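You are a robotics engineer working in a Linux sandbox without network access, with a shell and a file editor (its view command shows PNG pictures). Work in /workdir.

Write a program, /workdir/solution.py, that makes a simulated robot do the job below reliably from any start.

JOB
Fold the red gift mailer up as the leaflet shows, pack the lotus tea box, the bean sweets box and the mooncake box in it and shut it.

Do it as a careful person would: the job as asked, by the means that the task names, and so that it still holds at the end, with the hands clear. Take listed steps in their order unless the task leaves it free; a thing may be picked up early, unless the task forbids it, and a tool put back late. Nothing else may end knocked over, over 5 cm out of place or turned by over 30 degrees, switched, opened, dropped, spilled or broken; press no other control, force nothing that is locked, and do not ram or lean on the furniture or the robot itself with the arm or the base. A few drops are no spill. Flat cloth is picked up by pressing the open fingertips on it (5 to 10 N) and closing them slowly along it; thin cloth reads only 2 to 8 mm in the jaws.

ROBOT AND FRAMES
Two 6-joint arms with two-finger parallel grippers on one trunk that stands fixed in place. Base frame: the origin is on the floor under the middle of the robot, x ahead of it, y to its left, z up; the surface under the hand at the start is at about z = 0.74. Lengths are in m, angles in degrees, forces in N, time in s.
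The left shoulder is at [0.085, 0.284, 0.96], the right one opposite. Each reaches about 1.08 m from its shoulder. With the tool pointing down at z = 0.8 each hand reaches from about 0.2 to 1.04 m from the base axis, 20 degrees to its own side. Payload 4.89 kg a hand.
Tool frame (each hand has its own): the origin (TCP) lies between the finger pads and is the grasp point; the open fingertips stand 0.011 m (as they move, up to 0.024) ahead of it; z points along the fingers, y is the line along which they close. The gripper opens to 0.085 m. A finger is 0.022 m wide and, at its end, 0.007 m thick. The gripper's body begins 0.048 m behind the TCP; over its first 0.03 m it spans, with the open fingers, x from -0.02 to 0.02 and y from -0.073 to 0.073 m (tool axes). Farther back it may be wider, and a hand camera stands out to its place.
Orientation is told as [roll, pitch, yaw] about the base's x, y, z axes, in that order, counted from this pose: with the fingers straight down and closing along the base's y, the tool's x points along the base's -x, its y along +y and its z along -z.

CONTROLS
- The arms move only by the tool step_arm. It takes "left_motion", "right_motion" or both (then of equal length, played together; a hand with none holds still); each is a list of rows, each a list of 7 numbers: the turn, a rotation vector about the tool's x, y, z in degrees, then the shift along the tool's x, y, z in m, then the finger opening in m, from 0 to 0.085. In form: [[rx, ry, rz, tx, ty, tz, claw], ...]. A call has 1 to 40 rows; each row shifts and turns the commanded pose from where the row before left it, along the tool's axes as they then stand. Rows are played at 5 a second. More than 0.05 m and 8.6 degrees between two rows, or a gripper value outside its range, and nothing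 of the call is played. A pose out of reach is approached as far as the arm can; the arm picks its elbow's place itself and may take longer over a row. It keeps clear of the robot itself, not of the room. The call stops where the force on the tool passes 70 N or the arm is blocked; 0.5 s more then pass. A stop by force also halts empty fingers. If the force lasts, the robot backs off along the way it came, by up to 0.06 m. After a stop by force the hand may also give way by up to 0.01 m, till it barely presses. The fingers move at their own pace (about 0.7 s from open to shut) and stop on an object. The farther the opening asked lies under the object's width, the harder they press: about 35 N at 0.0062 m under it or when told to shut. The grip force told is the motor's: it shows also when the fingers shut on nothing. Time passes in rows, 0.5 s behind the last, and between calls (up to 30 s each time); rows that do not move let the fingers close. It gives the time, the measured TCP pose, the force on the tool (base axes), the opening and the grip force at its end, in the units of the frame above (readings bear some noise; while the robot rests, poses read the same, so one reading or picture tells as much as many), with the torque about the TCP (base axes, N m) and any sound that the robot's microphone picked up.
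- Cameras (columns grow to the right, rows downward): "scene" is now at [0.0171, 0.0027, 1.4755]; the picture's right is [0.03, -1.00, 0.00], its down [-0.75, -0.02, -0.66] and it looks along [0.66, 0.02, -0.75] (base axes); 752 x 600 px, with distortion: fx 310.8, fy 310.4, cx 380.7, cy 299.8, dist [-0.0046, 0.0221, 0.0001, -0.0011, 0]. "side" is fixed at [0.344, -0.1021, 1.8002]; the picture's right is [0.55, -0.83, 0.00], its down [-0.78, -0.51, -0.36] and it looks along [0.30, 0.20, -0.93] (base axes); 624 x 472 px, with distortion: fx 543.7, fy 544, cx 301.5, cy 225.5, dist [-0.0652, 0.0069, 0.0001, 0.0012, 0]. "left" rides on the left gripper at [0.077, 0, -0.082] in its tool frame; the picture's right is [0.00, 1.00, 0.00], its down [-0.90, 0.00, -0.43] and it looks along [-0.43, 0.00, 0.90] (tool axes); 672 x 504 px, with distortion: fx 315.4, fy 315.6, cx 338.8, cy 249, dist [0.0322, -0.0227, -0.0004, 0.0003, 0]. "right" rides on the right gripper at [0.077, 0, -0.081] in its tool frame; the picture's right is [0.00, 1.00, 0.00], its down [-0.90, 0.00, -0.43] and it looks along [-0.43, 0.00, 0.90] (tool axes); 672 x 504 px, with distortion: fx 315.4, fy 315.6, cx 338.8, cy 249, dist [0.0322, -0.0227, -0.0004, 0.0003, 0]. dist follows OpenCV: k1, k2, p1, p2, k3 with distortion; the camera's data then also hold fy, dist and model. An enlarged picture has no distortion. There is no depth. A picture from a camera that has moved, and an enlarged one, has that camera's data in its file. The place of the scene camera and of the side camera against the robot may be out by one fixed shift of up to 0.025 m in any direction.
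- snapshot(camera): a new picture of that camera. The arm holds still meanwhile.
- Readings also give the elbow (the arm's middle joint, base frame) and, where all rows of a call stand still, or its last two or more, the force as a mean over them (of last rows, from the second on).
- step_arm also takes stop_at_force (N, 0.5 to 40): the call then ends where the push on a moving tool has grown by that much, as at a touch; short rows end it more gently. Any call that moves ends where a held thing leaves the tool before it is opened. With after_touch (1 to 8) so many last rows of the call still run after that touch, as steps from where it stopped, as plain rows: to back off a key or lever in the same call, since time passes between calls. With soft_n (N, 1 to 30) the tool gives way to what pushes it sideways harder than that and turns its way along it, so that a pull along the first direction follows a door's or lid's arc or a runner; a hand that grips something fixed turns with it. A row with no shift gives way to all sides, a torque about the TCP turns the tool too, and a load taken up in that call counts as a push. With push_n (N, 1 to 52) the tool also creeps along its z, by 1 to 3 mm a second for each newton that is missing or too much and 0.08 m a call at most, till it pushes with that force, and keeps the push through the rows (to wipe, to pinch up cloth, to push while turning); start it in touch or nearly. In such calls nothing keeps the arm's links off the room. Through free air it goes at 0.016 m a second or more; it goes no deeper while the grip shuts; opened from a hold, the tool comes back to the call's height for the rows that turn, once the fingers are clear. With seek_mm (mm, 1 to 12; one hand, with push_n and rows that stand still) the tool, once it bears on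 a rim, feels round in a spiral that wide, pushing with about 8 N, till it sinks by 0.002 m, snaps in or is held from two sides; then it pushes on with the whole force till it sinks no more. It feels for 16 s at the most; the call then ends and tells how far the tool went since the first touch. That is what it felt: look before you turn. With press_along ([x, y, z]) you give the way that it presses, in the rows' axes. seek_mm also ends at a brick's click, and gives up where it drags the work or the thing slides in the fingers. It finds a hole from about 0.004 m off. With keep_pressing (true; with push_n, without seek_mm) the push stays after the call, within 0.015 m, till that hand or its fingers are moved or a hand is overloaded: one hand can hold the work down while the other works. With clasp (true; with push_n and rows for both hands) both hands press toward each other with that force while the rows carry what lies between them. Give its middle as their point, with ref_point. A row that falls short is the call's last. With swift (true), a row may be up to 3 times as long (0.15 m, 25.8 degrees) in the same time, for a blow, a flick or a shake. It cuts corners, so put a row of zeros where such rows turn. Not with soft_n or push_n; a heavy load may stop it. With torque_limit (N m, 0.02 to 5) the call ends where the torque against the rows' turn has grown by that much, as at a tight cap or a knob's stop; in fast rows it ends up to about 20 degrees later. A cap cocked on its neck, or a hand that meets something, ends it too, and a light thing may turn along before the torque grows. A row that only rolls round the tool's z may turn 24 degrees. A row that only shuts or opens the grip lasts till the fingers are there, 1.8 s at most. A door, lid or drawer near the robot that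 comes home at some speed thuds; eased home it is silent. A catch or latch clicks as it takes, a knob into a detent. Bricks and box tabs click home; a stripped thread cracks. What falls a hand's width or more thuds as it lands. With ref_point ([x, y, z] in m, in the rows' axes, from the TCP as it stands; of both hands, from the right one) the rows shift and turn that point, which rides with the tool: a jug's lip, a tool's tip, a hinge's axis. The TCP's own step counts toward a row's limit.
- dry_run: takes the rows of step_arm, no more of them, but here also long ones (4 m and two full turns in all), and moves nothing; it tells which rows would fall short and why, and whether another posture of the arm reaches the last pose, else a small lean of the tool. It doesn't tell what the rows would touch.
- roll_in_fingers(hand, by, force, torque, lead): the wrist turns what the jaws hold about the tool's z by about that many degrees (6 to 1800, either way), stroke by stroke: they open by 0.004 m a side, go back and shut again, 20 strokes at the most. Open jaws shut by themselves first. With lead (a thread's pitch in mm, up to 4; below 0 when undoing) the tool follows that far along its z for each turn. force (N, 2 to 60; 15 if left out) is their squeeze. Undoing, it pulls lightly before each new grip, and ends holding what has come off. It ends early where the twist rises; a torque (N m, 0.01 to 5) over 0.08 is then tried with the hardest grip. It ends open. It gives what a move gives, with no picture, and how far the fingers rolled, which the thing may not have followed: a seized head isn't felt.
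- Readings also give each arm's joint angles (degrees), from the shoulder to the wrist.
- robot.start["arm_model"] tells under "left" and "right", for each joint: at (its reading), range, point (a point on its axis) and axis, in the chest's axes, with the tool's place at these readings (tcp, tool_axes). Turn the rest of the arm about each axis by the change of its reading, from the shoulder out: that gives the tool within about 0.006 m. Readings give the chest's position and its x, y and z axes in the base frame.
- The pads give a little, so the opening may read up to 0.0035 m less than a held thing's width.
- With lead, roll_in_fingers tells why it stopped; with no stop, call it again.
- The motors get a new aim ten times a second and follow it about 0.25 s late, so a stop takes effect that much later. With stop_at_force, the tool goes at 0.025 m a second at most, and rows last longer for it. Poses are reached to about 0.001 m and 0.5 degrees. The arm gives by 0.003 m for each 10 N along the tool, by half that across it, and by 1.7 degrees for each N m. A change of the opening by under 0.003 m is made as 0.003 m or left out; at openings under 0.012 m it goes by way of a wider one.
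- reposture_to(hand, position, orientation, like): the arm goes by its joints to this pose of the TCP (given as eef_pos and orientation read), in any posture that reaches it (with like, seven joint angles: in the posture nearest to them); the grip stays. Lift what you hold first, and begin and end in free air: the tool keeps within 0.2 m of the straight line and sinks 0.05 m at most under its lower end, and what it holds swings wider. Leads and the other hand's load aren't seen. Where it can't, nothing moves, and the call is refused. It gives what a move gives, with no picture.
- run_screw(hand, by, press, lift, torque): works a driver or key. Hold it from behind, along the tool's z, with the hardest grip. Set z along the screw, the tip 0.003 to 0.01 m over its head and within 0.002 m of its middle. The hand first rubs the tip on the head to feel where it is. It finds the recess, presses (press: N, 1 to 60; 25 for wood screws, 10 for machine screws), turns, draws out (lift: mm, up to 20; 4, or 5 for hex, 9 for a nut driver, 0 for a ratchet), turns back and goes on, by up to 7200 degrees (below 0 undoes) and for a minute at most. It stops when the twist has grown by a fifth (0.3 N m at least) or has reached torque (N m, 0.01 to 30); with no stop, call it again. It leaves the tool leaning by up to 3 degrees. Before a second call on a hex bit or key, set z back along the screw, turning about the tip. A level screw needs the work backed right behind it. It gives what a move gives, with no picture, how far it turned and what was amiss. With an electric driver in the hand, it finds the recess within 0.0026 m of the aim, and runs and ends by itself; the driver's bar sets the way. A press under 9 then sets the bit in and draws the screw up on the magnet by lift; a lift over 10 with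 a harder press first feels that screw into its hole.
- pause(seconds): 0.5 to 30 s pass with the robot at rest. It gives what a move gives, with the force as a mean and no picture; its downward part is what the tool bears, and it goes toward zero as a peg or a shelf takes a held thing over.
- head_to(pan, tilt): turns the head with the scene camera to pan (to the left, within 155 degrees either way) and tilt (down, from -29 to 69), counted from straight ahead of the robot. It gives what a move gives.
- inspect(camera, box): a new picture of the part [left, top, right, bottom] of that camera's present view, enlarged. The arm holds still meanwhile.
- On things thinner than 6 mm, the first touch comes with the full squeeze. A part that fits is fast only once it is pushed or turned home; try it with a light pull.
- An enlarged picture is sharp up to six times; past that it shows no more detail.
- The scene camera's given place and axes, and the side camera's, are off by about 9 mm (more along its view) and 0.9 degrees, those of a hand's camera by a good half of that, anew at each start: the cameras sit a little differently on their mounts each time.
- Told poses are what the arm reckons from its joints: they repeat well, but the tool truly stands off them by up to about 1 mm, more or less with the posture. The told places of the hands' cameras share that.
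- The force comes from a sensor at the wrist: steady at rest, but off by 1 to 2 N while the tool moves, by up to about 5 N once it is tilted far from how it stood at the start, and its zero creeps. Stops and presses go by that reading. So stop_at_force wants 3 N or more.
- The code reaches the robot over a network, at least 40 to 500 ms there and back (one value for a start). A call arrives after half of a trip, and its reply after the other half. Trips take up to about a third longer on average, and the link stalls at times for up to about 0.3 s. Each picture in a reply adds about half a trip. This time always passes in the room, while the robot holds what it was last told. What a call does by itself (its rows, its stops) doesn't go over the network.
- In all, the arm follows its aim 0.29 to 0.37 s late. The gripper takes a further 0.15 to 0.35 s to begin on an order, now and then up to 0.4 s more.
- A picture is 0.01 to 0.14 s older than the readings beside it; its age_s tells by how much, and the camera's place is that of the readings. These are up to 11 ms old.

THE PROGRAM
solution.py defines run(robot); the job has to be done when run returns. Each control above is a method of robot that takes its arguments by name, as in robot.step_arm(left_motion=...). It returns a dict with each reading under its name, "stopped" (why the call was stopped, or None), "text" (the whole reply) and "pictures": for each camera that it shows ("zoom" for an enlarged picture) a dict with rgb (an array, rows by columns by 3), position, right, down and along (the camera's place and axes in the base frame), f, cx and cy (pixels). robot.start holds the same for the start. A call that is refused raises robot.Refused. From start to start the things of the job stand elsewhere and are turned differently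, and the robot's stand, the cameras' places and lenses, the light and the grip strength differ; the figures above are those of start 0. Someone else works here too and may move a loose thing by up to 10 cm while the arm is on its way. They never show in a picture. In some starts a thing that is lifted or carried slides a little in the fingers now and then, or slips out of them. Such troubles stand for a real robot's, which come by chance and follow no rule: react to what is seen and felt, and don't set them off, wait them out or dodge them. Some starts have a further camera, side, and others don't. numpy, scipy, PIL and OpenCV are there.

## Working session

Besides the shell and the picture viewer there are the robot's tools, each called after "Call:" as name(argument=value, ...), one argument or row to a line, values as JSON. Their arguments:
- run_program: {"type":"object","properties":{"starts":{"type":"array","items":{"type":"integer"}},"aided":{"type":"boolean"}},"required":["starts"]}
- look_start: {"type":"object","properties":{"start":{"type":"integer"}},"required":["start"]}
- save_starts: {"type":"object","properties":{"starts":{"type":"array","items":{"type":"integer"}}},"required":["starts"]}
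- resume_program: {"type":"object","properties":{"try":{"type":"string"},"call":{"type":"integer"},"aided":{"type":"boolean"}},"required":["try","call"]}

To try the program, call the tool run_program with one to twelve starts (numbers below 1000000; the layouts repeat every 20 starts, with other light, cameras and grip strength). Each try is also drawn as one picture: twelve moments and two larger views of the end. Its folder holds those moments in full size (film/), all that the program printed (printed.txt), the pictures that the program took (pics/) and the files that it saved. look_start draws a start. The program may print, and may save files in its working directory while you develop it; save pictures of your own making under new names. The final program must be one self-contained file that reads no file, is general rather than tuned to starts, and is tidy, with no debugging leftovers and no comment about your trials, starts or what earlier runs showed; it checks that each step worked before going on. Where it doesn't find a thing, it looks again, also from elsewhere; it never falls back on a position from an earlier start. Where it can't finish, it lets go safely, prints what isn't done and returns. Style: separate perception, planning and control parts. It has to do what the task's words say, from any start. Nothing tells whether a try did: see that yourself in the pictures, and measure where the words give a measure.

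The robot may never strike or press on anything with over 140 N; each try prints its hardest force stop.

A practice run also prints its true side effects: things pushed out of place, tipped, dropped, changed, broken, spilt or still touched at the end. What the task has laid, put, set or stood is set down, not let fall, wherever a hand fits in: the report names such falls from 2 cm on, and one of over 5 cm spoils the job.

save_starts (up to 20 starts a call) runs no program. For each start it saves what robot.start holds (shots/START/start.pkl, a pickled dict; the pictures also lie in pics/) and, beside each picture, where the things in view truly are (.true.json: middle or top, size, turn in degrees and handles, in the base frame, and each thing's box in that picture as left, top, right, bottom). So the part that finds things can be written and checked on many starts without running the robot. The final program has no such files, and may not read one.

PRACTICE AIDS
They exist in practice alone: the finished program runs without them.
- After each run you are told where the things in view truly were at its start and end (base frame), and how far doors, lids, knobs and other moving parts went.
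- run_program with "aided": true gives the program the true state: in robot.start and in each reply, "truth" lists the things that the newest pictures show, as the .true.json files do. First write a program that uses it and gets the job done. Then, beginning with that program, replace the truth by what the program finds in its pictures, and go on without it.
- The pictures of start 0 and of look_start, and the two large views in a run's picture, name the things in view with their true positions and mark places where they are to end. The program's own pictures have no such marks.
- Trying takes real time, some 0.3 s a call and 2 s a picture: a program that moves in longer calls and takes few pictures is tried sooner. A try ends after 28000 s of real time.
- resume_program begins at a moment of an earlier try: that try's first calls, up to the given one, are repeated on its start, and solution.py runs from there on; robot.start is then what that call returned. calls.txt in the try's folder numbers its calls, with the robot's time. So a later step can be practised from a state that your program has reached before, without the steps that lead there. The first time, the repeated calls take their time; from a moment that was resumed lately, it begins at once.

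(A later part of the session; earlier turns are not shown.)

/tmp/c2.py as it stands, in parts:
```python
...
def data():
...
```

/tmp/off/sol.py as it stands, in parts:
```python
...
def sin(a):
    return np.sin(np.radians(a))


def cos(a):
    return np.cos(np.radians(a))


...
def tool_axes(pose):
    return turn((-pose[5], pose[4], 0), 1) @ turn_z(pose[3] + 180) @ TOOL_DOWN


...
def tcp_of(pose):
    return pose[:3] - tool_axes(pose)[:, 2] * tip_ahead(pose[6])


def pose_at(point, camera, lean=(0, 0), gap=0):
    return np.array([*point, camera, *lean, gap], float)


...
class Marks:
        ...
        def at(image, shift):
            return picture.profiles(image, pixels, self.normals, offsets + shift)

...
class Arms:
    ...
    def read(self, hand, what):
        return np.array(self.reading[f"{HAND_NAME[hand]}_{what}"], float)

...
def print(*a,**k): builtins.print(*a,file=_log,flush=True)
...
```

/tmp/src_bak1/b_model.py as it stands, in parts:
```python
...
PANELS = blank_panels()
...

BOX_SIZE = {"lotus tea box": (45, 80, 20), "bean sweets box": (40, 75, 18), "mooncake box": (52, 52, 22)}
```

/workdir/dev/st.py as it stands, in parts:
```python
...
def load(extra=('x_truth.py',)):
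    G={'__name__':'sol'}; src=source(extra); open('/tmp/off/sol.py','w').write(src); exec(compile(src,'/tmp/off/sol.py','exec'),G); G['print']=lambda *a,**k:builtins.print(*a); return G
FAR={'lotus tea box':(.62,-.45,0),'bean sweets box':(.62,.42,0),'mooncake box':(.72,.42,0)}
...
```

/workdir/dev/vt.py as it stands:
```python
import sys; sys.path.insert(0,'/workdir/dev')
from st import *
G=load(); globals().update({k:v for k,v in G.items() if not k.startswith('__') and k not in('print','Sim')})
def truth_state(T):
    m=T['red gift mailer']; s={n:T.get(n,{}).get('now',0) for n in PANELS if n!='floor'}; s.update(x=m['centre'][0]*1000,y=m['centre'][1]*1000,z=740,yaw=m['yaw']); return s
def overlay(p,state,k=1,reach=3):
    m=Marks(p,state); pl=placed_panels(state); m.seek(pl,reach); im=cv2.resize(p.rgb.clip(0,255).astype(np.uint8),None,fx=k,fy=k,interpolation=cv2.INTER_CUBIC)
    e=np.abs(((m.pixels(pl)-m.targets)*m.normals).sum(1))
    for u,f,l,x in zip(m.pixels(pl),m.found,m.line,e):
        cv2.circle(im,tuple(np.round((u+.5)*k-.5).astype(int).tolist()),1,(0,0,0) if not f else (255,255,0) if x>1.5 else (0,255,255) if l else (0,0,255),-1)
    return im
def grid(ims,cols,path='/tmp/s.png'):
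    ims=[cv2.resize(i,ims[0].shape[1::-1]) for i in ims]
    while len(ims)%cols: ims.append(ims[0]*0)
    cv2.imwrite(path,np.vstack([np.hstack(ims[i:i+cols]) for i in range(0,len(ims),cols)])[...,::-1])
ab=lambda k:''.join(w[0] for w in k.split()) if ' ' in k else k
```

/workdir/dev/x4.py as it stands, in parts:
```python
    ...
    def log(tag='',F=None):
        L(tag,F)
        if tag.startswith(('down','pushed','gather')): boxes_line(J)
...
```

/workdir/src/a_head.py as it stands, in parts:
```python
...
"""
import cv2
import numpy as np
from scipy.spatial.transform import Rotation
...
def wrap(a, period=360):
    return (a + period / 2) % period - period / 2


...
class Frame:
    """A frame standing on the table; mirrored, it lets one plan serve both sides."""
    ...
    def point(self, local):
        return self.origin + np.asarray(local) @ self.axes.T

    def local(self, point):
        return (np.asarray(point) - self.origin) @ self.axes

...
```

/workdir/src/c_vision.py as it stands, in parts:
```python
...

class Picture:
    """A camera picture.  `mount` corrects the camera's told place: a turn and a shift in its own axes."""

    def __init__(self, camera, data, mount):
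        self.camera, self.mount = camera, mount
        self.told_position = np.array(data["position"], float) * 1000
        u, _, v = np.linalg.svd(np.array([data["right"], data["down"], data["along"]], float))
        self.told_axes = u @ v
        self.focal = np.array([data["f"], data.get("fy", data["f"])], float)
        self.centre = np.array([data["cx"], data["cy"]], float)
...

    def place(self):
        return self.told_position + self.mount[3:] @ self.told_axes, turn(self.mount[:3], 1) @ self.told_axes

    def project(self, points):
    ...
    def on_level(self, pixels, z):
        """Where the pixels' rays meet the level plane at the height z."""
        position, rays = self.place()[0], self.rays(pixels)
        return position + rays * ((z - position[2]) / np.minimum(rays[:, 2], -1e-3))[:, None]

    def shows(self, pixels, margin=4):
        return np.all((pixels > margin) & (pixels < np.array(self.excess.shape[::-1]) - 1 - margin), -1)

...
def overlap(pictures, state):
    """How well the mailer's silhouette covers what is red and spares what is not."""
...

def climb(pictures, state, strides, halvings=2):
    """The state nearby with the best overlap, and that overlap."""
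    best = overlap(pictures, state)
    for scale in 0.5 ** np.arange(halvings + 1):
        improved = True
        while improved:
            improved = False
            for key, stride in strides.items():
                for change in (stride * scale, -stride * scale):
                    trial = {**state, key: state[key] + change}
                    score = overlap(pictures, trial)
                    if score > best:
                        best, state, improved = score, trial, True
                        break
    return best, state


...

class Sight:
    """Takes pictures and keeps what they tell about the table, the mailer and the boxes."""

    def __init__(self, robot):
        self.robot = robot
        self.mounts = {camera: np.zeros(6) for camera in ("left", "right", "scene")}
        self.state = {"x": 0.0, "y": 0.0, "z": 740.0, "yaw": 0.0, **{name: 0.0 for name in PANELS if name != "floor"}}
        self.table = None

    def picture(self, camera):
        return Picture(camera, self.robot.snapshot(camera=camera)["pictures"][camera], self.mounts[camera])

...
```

```bash
cd /workdir; cat > /tmp/r1.py <<'E'
import sys; sys.path.insert(0,'/workdir/dev')
from vt import *
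S=Kin(18,edge=.38,boxes=FAR); ch=S.ch['left']
for lean in (0,15):
  for z in (7,50,130,200,260):
    o=[]
    for az in (0,20,-20):
        q=ch.at.copy()
        for r in range(500,1200,5):
            P=pose_at((85+r*cos(az),284+r*sin(az),740+z),180,(-lean*cos(az),-lean*sin(az)),50); q,e=ch.ik(q,tcp_of(P)/1000,tool_axes(P),60)
            if e>.001: break
            if np.degrees(q[2])>25: ok=r
        o.append((r,ok))
    print(lean,z,o)
print(np.degrees(ch.rng).round())
E
python3 /tmp/r1.py; python3 - <<'E'
import sys; sys.path.insert(0,'/workdir/dev')
from vt import *
ims=[pickle.load(open(f'/workdir/shots/{s}/start.pkl','rb'))['pictures']['scene']['rgb'][30:430] for s in (3,4,6,17,19,15)]
grid([cv2.resize(i,(564,300),interpolation=cv2.INTER_AREA) for i in ims],3)
E
```

```text
0 7 [(895, 870), (940, 915), (850, 825)]
0 50 [(890, 865), (935, 910), (845, 820)]
0 130 [(875, 850), (925, 900), (835, 810)]
0 200 [(855, 830), (905, 880), (815, 790)]
0 260 [(835, 810), (885, 860), (795, 770)]
15 7 [(960, 935), (1005, 980), (915, 890)]
15 50 [(955, 930), (1005, 980), (915, 890)]
15 130 [(945, 920), (995, 970), (905, 880)]
15 200 [(930, 905), (980, 955), (890, 865)]
15 260 [(915, 890), (960, 935), (870, 845)]
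[[-170.  170.]
 [ -95.  112.]
 [   2.  164.]
 [ -66.  273.]
 [-170.  170.]
 [-175.  175.]]
```

View /tmp/s.png

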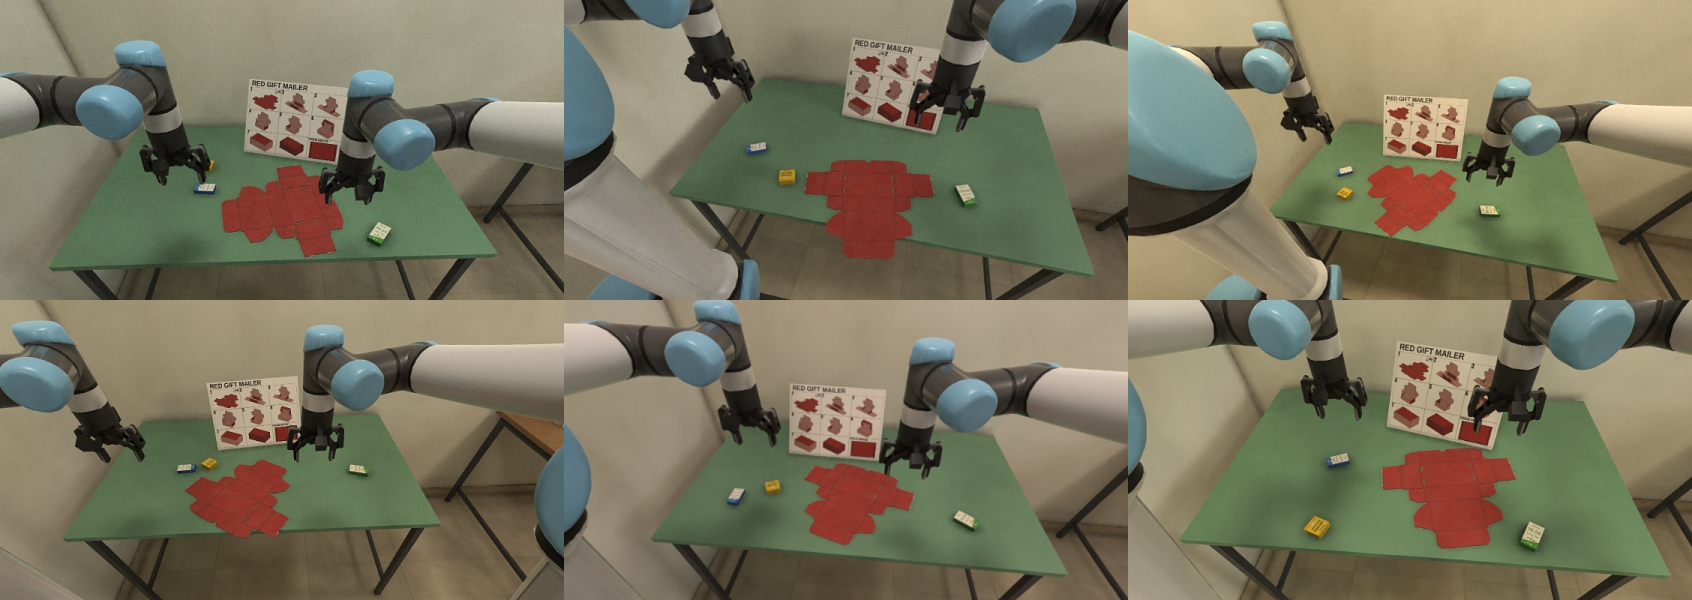

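```bash
cd /workdir; cp -r src /tmp/src_bak2; python3 - <<'E'
import re
p='src/a_head.py'; s=open(p).read()
s=s.replace('import cv2\n','from functools import cached_property, partial\n\nimport cv2\n'); open(p,'w').write(s)

p='src/b_model.py'; s=open(p).read()
s=s.replace('''BOX_SIZE = {"lotus tea box": (45, 80, 20), "bean sweets box": (40, 75, 18), "mooncake box": (52, 52, 22)}
''','''def covers(state, points, margin):
    """Which of the points lie within about `margin` of the flat blank."""
    flat = Frame((state["x"], state["y"], 0), state["yaw"]).local(points)
    return np.any([(flat @ panel.normals.T <= panel.reaches + margin).all(-1) for panel in PANELS.values()], 0)


LOTUS, BEAN, MOONCAKE = "lotus tea box", "bean sweets box", "mooncake box"
BOX_SIZE = {LOTUS: (45, 80, 20), BEAN: (40, 75, 18), MOONCAKE: (52, 52, 22)}
CUBE = np.array([(x, y, z) for x in (-0.5, 0.5) for y in (-0.5, 0.5) for z in (0, 1)])


class Box(Frame):
    """A box as it stands: its frame lies under its middle, and `size` goes along that frame's axes."""

    def __init__(self, x, y, z, yaw, size):
        super().__init__((x, y, z), yaw)
        self.size = size
        self.symmetry = 90 if size[0] == size[1] else 180

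    def corners(self):
        return self.point(CUBE * self.size)

    def lies_flat(self):
        return self.size[2] == min(self.size)

    def agrees_with(self, other):
        return (self.size == other.size and np.linalg.norm(self.origin - other.origin) < 3
                and abs(wrap(self.yaw - other.yaw, self.symmetry)) < 5)
''')
open(p,'w').write(s)

p='src/c_vision.py'; s=open(p).read()
s=s.replace('''    def place(self):
''','''    @cached_property
    def colours(self):
        """Masks of the table's green, of white, of neutral dark and of each box's own colour."""
        logs = np.log(self.rgb + 8)
        tint = logs[..., ::2] - logs[..., 1:2] - TABLE_TINT
        table = (np.abs(tint).max(2) < 0.16) & (self.rgb[..., 1] > 60)
        brightness = 130
        if table.sum() > 2000:
            tint, brightness = tint - np.median(tint[table], 0), np.median(self.rgb[table, 1])
        red, blue = np.moveaxis(tint, 2, 0)
        lit = self.rgb.max(2) > 45
        neutral = (np.abs(red - 0.26) < 0.14) & (np.abs(blue - 0.14) < 0.18)
        white = neutral & (self.rgb[..., 1] > 0.85 * brightness)
        return {"table": lit & (np.abs(tint).max(2) < 0.12), "white": white,
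                "dark": ~lit | ~white & (np.abs(red - 0.18) < 0.16) & (np.abs(blue - 0.28) < 0.2),
                LOTUS: lit & (red < -0.09) & (blue < -0.2),
                BEAN: lit & (red < 0.05) & (blue > 0.38) & (blue - red > 0.6),
                MOONCAKE: lit & (np.abs(red - 0.45) < 0.27) & (blue < -0.5)}

    def place(self):
''',1)
s=s.replace('''class Picture:
''','''TABLE_TINT = (-0.23, -0.27)    # logarithms of its red and its blue over its green


class Picture:
''',1)
s=s.replace('''def climb(pictures, state, strides, halvings=2):
    """The state nearby with the best overlap, and that overlap."""
    best = overlap(pictures, state)''','''def climb(rate, state, strides, halvings=2):
    """The best rating that is reached by steps from the state, and the state that has it."""
    best = rate(state)''').replace('score = overlap(pictures, trial)','score = rate(trial)')
s=s.replace('climb(pictures,','climb(partial(overlap, pictures),')
s=s.replace('''class Sight:
''','''def box_cover(picture, image, state):
    """The sum of the image over a box's silhouette, and the silhouette's area."""
    outline = cv2.convexHull(picture.project(Box(**state).corners()).astype(np.float32))[:, 0]
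    low = np.clip(outline.min(0).astype(int) - 1, 0, np.array(image.shape[::-1]) - 2)
    part = image[low[1]:max(int(outline[:, 1].max()), low[1]) + 2, low[0]:max(int(outline[:, 0].max()), low[0]) + 2]
    mask = np.zeros(part.shape, np.uint8)
    cv2.fillConvexPoly(mask, np.round((outline - low) * 8).astype(np.int32), 255, cv2.LINE_AA, 3)
    return float(np.sum(part * mask)) / 255, max(cv2.contourArea(outline), 1)


def fit_box(picture, name, z):
    """The named box as the picture shows it, standing at the height z, and how well it shows; or None."""
    colours = picture.colours
    own = cv2.morphologyEx(colours[name].astype(np.uint8), cv2.MORPH_OPEN, np.ones((2, 2), np.uint8))
    face = cv2.morphologyEx(own | colours["white"] & (name != MOONCAKE), cv2.MORPH_CLOSE, np.ones((5, 5), np.uint8))
    evidence = np.where(face, 1 + 0.3 * own, -1.0 * ~colours["dark"]).astype(np.float32)
    _, _, stats, middles = cv2.connectedComponentsWithStats(own)
    width, length, height = BOX_SIZE[name]

    def rate(state):
        return box_cover(picture, evidence, state)[0]

    found = []
    for i in np.argsort(-stats[1:, cv2.CC_STAT_AREA])[:3] + 1:
        x, y, _ = spot = picture.on_level([middles[i]], z + height)[0]
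        pixel_size = np.linalg.norm(spot - picture.place()[0]) / picture.focal[0]
        if pixel_size > 2.2 or stats[i, cv2.CC_STAT_AREA] * pixel_size ** 2 < 150:
            continue
        fits = []
        for size, weight in (((width, length, height), 1), ((height, length, width), 0.88),
                             ((height, width, length), 0.85)):
            trials = [climb(rate, {"x": x, "y": y, "z": z, "yaw": yaw, "size": size}, {"x": 10, "y": 10, "yaw": 12}, 1)
                      for yaw in range(0, 180, 45)]
            score, state = climb(rate, max(trials, key=lambda trial: trial[0])[1], {"x": 2, "y": 2, "yaw": 3}, 3)
            fits.append((score * weight, state))
        state = max(fits, key=lambda fit: fit[0])[1]
        score, area = box_cover(picture, evidence, state)
        if score > 0.6 * area and box_cover(picture, own.astype(np.float32), state)[0] > 0.08 * area:
            found.append((Box(**state), score / area))
    return max(found, key=lambda fit: fit[1], default=None)


class Sight:
''',1)
open(p,'w').write(s)
E
cat > /tmp/b1.py <<'E'
import sys; sys.path.insert(0,'/tmp')
from c2 import *
R={}; ims=[]; t0=time.time(); n0=0
for f,p,T,D in data():
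    if 'held' in f or p.camera=='scene': continue
    for n in BOX_SIZE:
        r=fit_box(p,n,740.5+(2.9 if '_in' in f else 0)); n0+=1; t=T.get(n); kind=f.split('_')[-1][:-4] if D else 'start'
        if t:
            c=np.array(t['centre'])*1000; px=p.project(Box(c[0],c[1],740,t['yaw'],BOX_SIZE[n]).corners()); full=p.shows(px).all()
        bad=None
        if r and t:
            e=(r[0].origin-c)[:2]; ey=wrap(r[0].yaw-t['yaw'],r[0].symmetry); R.setdefault(kind,[]).append((*e,ey,r[1]))
            if not r[0].lies_flat() or np.hypot(*e)>(12 if kind=='start' else 5) or abs(ey)>6: bad=f'off {e.round()} {ey:.0f} {r[0].size} q{r[1]:.2f} full{full}'
        elif r: bad=f'extra {r[0].origin.round()} q{r[1]:.2f}'
        elif t and full: bad='missed'
        if bad:
            print(len(ims),f,n[0],bad); im=p.rgb.clip(0,255).astype(np.uint8).copy()
            if r: cv2.polylines(im,[cv2.convexHull(p.project(r[0].corners()).astype(np.int32))],True,(255,0,255)); px=p.project(r[0].corners())
            u,v=np.clip(px.mean(0).astype(int),80,[672-80,504-80]); ims.append(im[v-80:v+80,u-80:u+80])
print((time.time()-t0)/n0)
for k,v in R.items(): v=np.array(v); print(k,len(v),np.percentile(np.abs(v),[10,50,90],axis=0).round(2).tolist())
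grid(ims[:40],10)
E
python3 /tmp/b1.py
```

```text
0 022_start25/box_028_near.pkl b missed
1 022_start31/box_043_post.pkl b missed
2 021_start18/box_074_in.pkl l missed
3 021_start18/box_074_in.pkl m missed
4 021_start18/box_091_in.pkl m missed
5 0/right l off [ 1. 12.] 2 (45, 80, 20) q0.85 fullTrue
6 2/left l off [ 30. -27.] -0 (45, 80, 20) q0.74 fullFalse
7 2/left b off [19. -5.] 2 (40, 75, 18) q0.95 fullTrue
8 2/left m missed
9 3/left m off [-5.  4.] 9 (52, 52, 22) q0.90 fullTrue
10 3/right m missed
11 4/left b off [12. -5.] 1 (40, 75, 18) q0.94 fullTrue
12 5/left m missed
13 17/left m off [-3. -0.] 9 (52, 52, 22) q0.94 fullTrue
14 17/right l missed
15 18/left m off [4. 4.] 7 (52, 52, 22) q1.03 fullTrue
16 38/left m off [12.  6.] -3 (52, 52, 22) q1.13 fullTrue
17 58/left m off [-9.  2.] -8 (52, 52, 22) q0.89 fullTrue
18 98/left b missed
0.06319200178705545
high 16 [[0.5, 0.22, 0.19, 0.87], [1.41, 1.2, 0.88, 0.95], [2.16, 1.76, 2.12, 1.08]]
near 13 [[0.5, 0.28, 0.03, 0.9], [1.08, 0.92, 0.38, 1.0], [2.37, 1.66, 0.75, 1.03]]
pre 4 [[1.36, 0.21, 0.32, 0.98], [2.07, 0.84, 0.69, 0.99], [3.64, 1.15, 1.49, 1.04]]
in 5 [[0.19, 0.21, 0.0, 0.66], [0.65, 1.14, 0.25, 0.74], [1.77, 2.0, 0.8, 0.96]]
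start 68 [[0.74, 0.51, 0.25, 0.77], [3.39, 2.92, 1.0, 0.92], [8.56, 5.86, 3.48, 1.03]]
```

View /tmp/s.png

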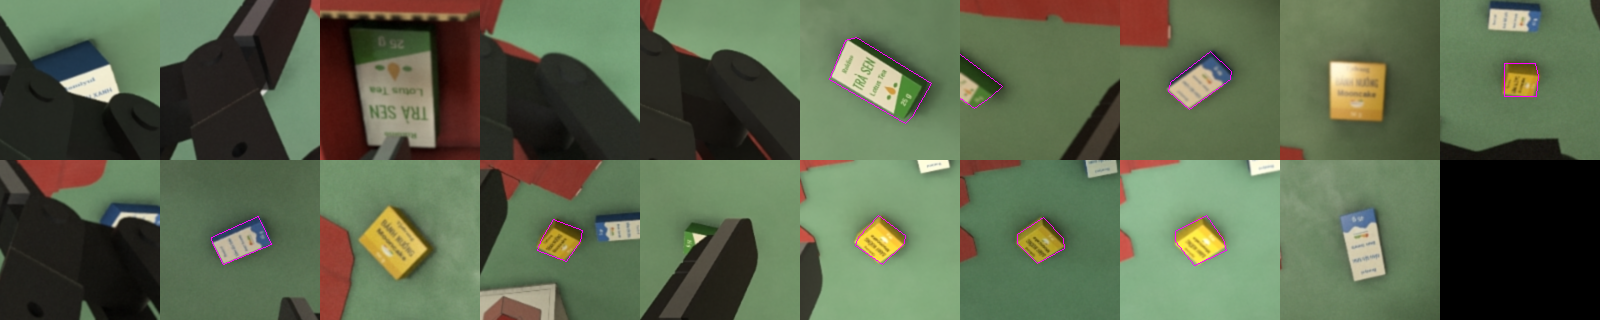

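```bash
cd /workdir; cat > /tmp/b2.py <<'E'
import sys; sys.path.insert(0,'/tmp')
from c2 import *
W={'2/left':MOONCAKE,'5/left':MOONCAKE,'98/left':BEAN,'021_start18/box_074_in.pkl':LOTUS,'021_start18/box_091_in.pkl':BEAN,'021_start18/box_104_in.pkl':MOONCAKE}
ims=[]
for f,p,T,D in data():
    if f not in W: continue
    n=W[f]; t=T[n]; c=np.array(t['centre'])*1000; b=Box(c[0],c[1],c[2]-BOX_SIZE[n][2]/2,t['yaw'],BOX_SIZE[n])
    L=np.log(p.rgb+8); tint=L[...,::2]-L[...,1:2]-TABLE_TINT; tb=(np.abs(tint).max(2)<.16)&(p.rgb[...,1]>60); tint-=np.median(tint[tb],0)
    q=p.project(b.point([(x*b.size[0],y*b.size[1],b.size[2]) for y in(-.4,-.2,0,.2,.4) for x in(-.35,.35)])).astype(int)
    print(f,np.median(p.rgb[tb,1]).round(),' '.join(f'({tint[v,u,0]:.2f},{tint[v,u,1]:.2f},{p.rgb[v,u,1]:.0f})' for u,v in q))
    if D: ims.append(p.rgb.clip(0,255).astype(np.uint8)[::1,80:-80])
grid([cv2.resize(i,None,fx=.75,fy=.75,interpolation=cv2.INTER_AREA) for i in ims],3)
E
python3 /tmp/b2.py
```

```text
021_start18/box_074_in.pkl 167.0 (-0.06,-0.24,88) (-0.04,-0.46,52) (0.33,0.08,132) (0.32,0.12,129) (0.26,-0.04,120) (0.25,0.08,149) (0.24,0.05,158) (0.18,0.02,142) (0.29,0.13,161) (0.28,0.12,145)Traceback (most recent call last):
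  File "/tmp/b2.py", line 10, in <module>
    print(f,np.median(p.rgb[tb,1]).round(),' '.join(f'({tint[v,u,0]:.2f},{tint[v,u,1]:.2f},{p.rgb[v,u,1]:.0f})' for u,v in q))
                                           ~~~~~~~~^^^^^^^^^^^^^^^^^^^^^^^^^^^^^^^^^^^^^^^^^^^^^^^^^^^^^^^^^^^^^^^^^^^^^^^^^^
  File "/tmp/b2.py", line 10, in <genexpr>
    print(f,np.median(p.rgb[tb,1]).round(),' '.join(f'({tint[v,u,0]:.2f},{tint[v,u,1]:.2f},{p.rgb[v,u,1]:.0f})' for u,v in q))
                                                        ~~~~^^^^^^^
IndexError: index 692 is out of bounds for axis 1 with size 672
```

View /tmp/s.png

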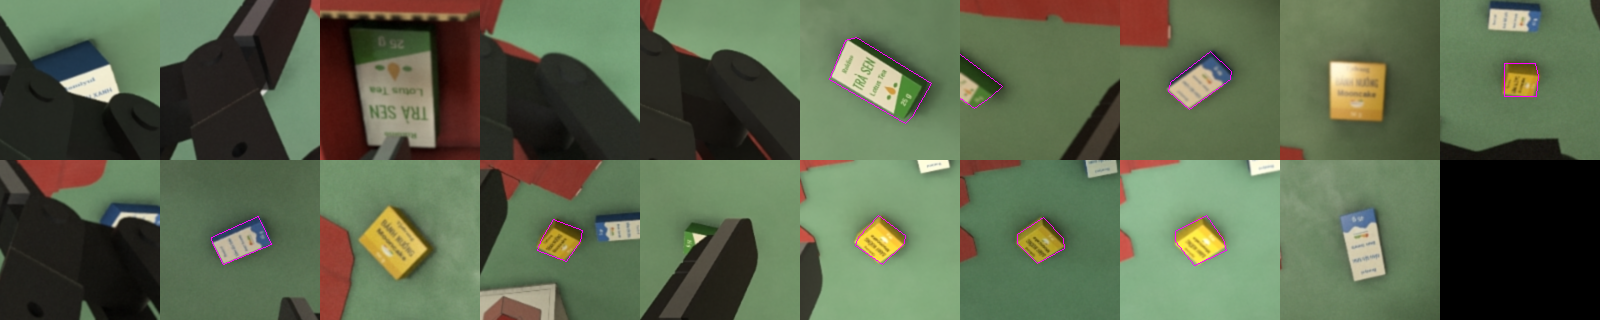

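```bash
cd /workdir; sed -i "s#'021_start18/box_091_in.pkl':BEAN#'021_start18/box_091_in.pkl':LOTUS#; s#\]))\.astype(int)#])).astype(int).clip(0,[671,503])#" /tmp/b2.py; python3 /tmp/b2.py | tail -5
```

```text
021_start18/box_091_in.pkl 157.0 (-0.16,-0.32,107) (-0.22,-0.51,79) (0.28,0.11,153) (0.28,0.12,145) (0.24,-0.11,100) (0.20,0.02,133) (0.13,-0.16,113) (0.16,0.01,149) (0.29,0.13,165) (0.28,0.12,140)
021_start18/box_104_in.pkl 153.0 (0.59,-1.03,84) (0.55,-0.93,96) (0.52,-1.52,99) (0.51,-1.49,105) (0.51,-1.12,81) (0.47,-1.12,114) (0.44,-0.61,109) (0.44,-0.77,123) (0.48,-1.49,131) (0.45,-1.44,143)
2/left 110.0 (0.36,-0.29,181) (0.40,-0.63,147) (0.31,0.05,154) (0.40,-0.54,147) (0.25,0.16,207) (0.38,-0.40,152) (0.19,0.21,247) (0.39,-0.42,156) (0.12,0.06,97) (0.08,0.03,84)
5/left 131.0 (0.44,-0.76,172) (0.44,-0.63,170) (0.40,-0.59,172) (0.39,-0.51,186) (0.39,-0.48,168) (0.38,-0.37,177) (0.40,-0.57,184) (0.37,-0.33,199) (0.44,-0.78,103) (0.41,-0.38,139)
98/left 124.0 (-0.05,0.57,114) (0.08,0.49,143) (0.24,0.20,203) (0.17,0.35,160) (0.25,0.17,204) (0.25,0.17,206) (0.25,0.19,198) (0.24,0.19,201) (0.26,0.15,199) (0.25,0.16,200)
```

View /tmp/s.png

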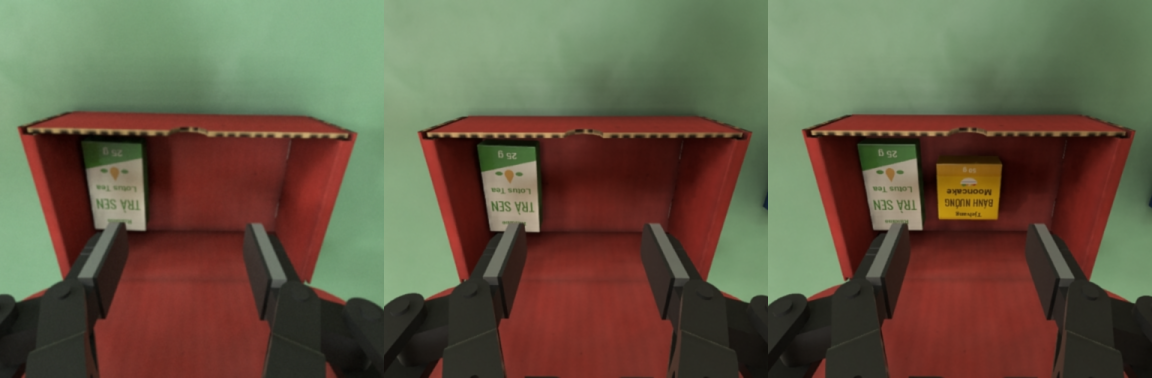

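```bash
cd /workdir; python3 - <<'E'
p='src/c_vision.py'; s=open(p).read()
a=s.index('        neutral = (np.abs(red - 0.26)'); b=s.index('    def place(self):')
s=s[:a]+'''        grey = (np.abs(red - 0.2) < 0.16) & (np.abs(blue - 0.2) < 0.26) & (self.rgb[..., 1] < 0.65 * brightness)
        return {"table": lit & (np.abs(tint).max(2) < 0.14), "card": (self.redness > 0.2) & (blue > -0.35),
                "dark": ~lit | grey,
                LOTUS: lit & (red < -0.05) & (blue < -0.2),
                BEAN: lit & (red < 0.12) & (blue > 0.43),
                MOONCAKE: lit & (np.abs(red - 0.48) < 0.22) & (blue < -0.35)}

'''+s[b:]
s=s.replace('''Masks of the table's green, of white, of neutral dark and of each box's own colour.''','''Masks of the table's green, the card's red, the hands' dark grey and each box's own colour.''')
a=s.index('    face = cv2.morphologyEx'); b=s.index('    _, _, stats, middles = cv2.connectedComponentsWithStats(own)')
s=s[:a]+'''    other = np.any([colours[key] for key in colours if key not in (name, "dark")], 0)
    face = cv2.morphologyEx((~other & ~colours["dark"]).astype(np.uint8), cv2.MORPH_CLOSE, np.ones((5, 5), np.uint8))
    evidence = np.where(face, 0.8 + 0.4 * own, -1.0 * other).astype(np.float32)
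'''+s[b:]
a=s.index('        if score > 0.6 * area'); b=s.index('            found.append((Box')
s=s[:a]+'''        with_margin = box_cover(picture, evidence, {**state, "size": np.add(state["size"], (20, 20, 0))})[0]
        coloured = box_cover(picture, own.astype(np.float32), state)[0]
        if score > 0.55 * area and with_margin < 0.85 * score and coloured > 0.08 * area:
'''+s[b:]
open(p,'w').write(s)
E
python3 /tmp/b1.py
```

```text
0 022_start25/box_028_near.pkl b missed
1 022_start31/box_043_post.pkl b missed
2 021_start18/box_074_in.pkl l missed
3 021_start18/box_074_in.pkl m missed
4 021_start18/box_091_in.pkl m missed
5 0/right l off [ 1. 13.] 3 (45, 80, 20) q0.70 fullTrue
6 2/left l off [ 28. -27.] -1 (45, 80, 20) q0.65 fullFalse
7 2/left b off [15. -5.] -2 (40, 75, 18) q0.97 fullTrue
8 3/right m missed
9 17/right l missed
10 38/right m off [ -6. -12.] 0 (52, 52, 22) q1.11 fullFalse
0.05840648417491989
high 17 [[0.19, 0.03, 0.0, 0.73], [0.51, 0.91, 0.5, 0.92], [1.0, 1.56, 0.85, 1.2]]
near 14 [[0.05, 0.15, 0.08, 0.84], [0.21, 0.54, 0.38, 0.92], [1.16, 1.78, 0.84, 1.17]]
pre 4 [[0.65, 0.18, 0.16, 0.81], [1.46, 0.44, 0.56, 0.82], [1.96, 0.88, 1.23, 0.9]]
in 5 [[0.3, 0.69, 0.12, 0.72], [0.58, 0.87, 0.25, 0.75], [1.56, 1.63, 0.38, 0.97]]
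start 75 [[0.77, 0.52, 0.25, 0.69], [3.29, 2.79, 0.62, 0.92], [9.8, 6.32, 1.65, 1.22]]
```

```bash
cd /workdir; cat > /tmp/b3.py <<'E'
import sys; sys.path.insert(0,'/tmp')
from c2 import *
ims=[]
for f,p,T,D in data():
    if f not in('021_start18/box_074_in.pkl','021_start18/box_104_in.pkl','0/right'): continue
    C=p.colours; im=np.full(p.rgb.shape,255,np.uint8)
    for k,c in (('dark',(60,60,60)),('table',(0,120,120)),('card',(200,0,0)),(LOTUS,(0,255,0)),(BEAN,(0,0,255)),(MOONCAKE,(255,255,0))): im[C[k]]=c
    ims.append(cv2.resize(im,None,fx=.75,fy=.75,interpolation=cv2.INTER_AREA))
grid(ims,3)
E
python3 /tmp/b3.py
```

```text
(no output)
```

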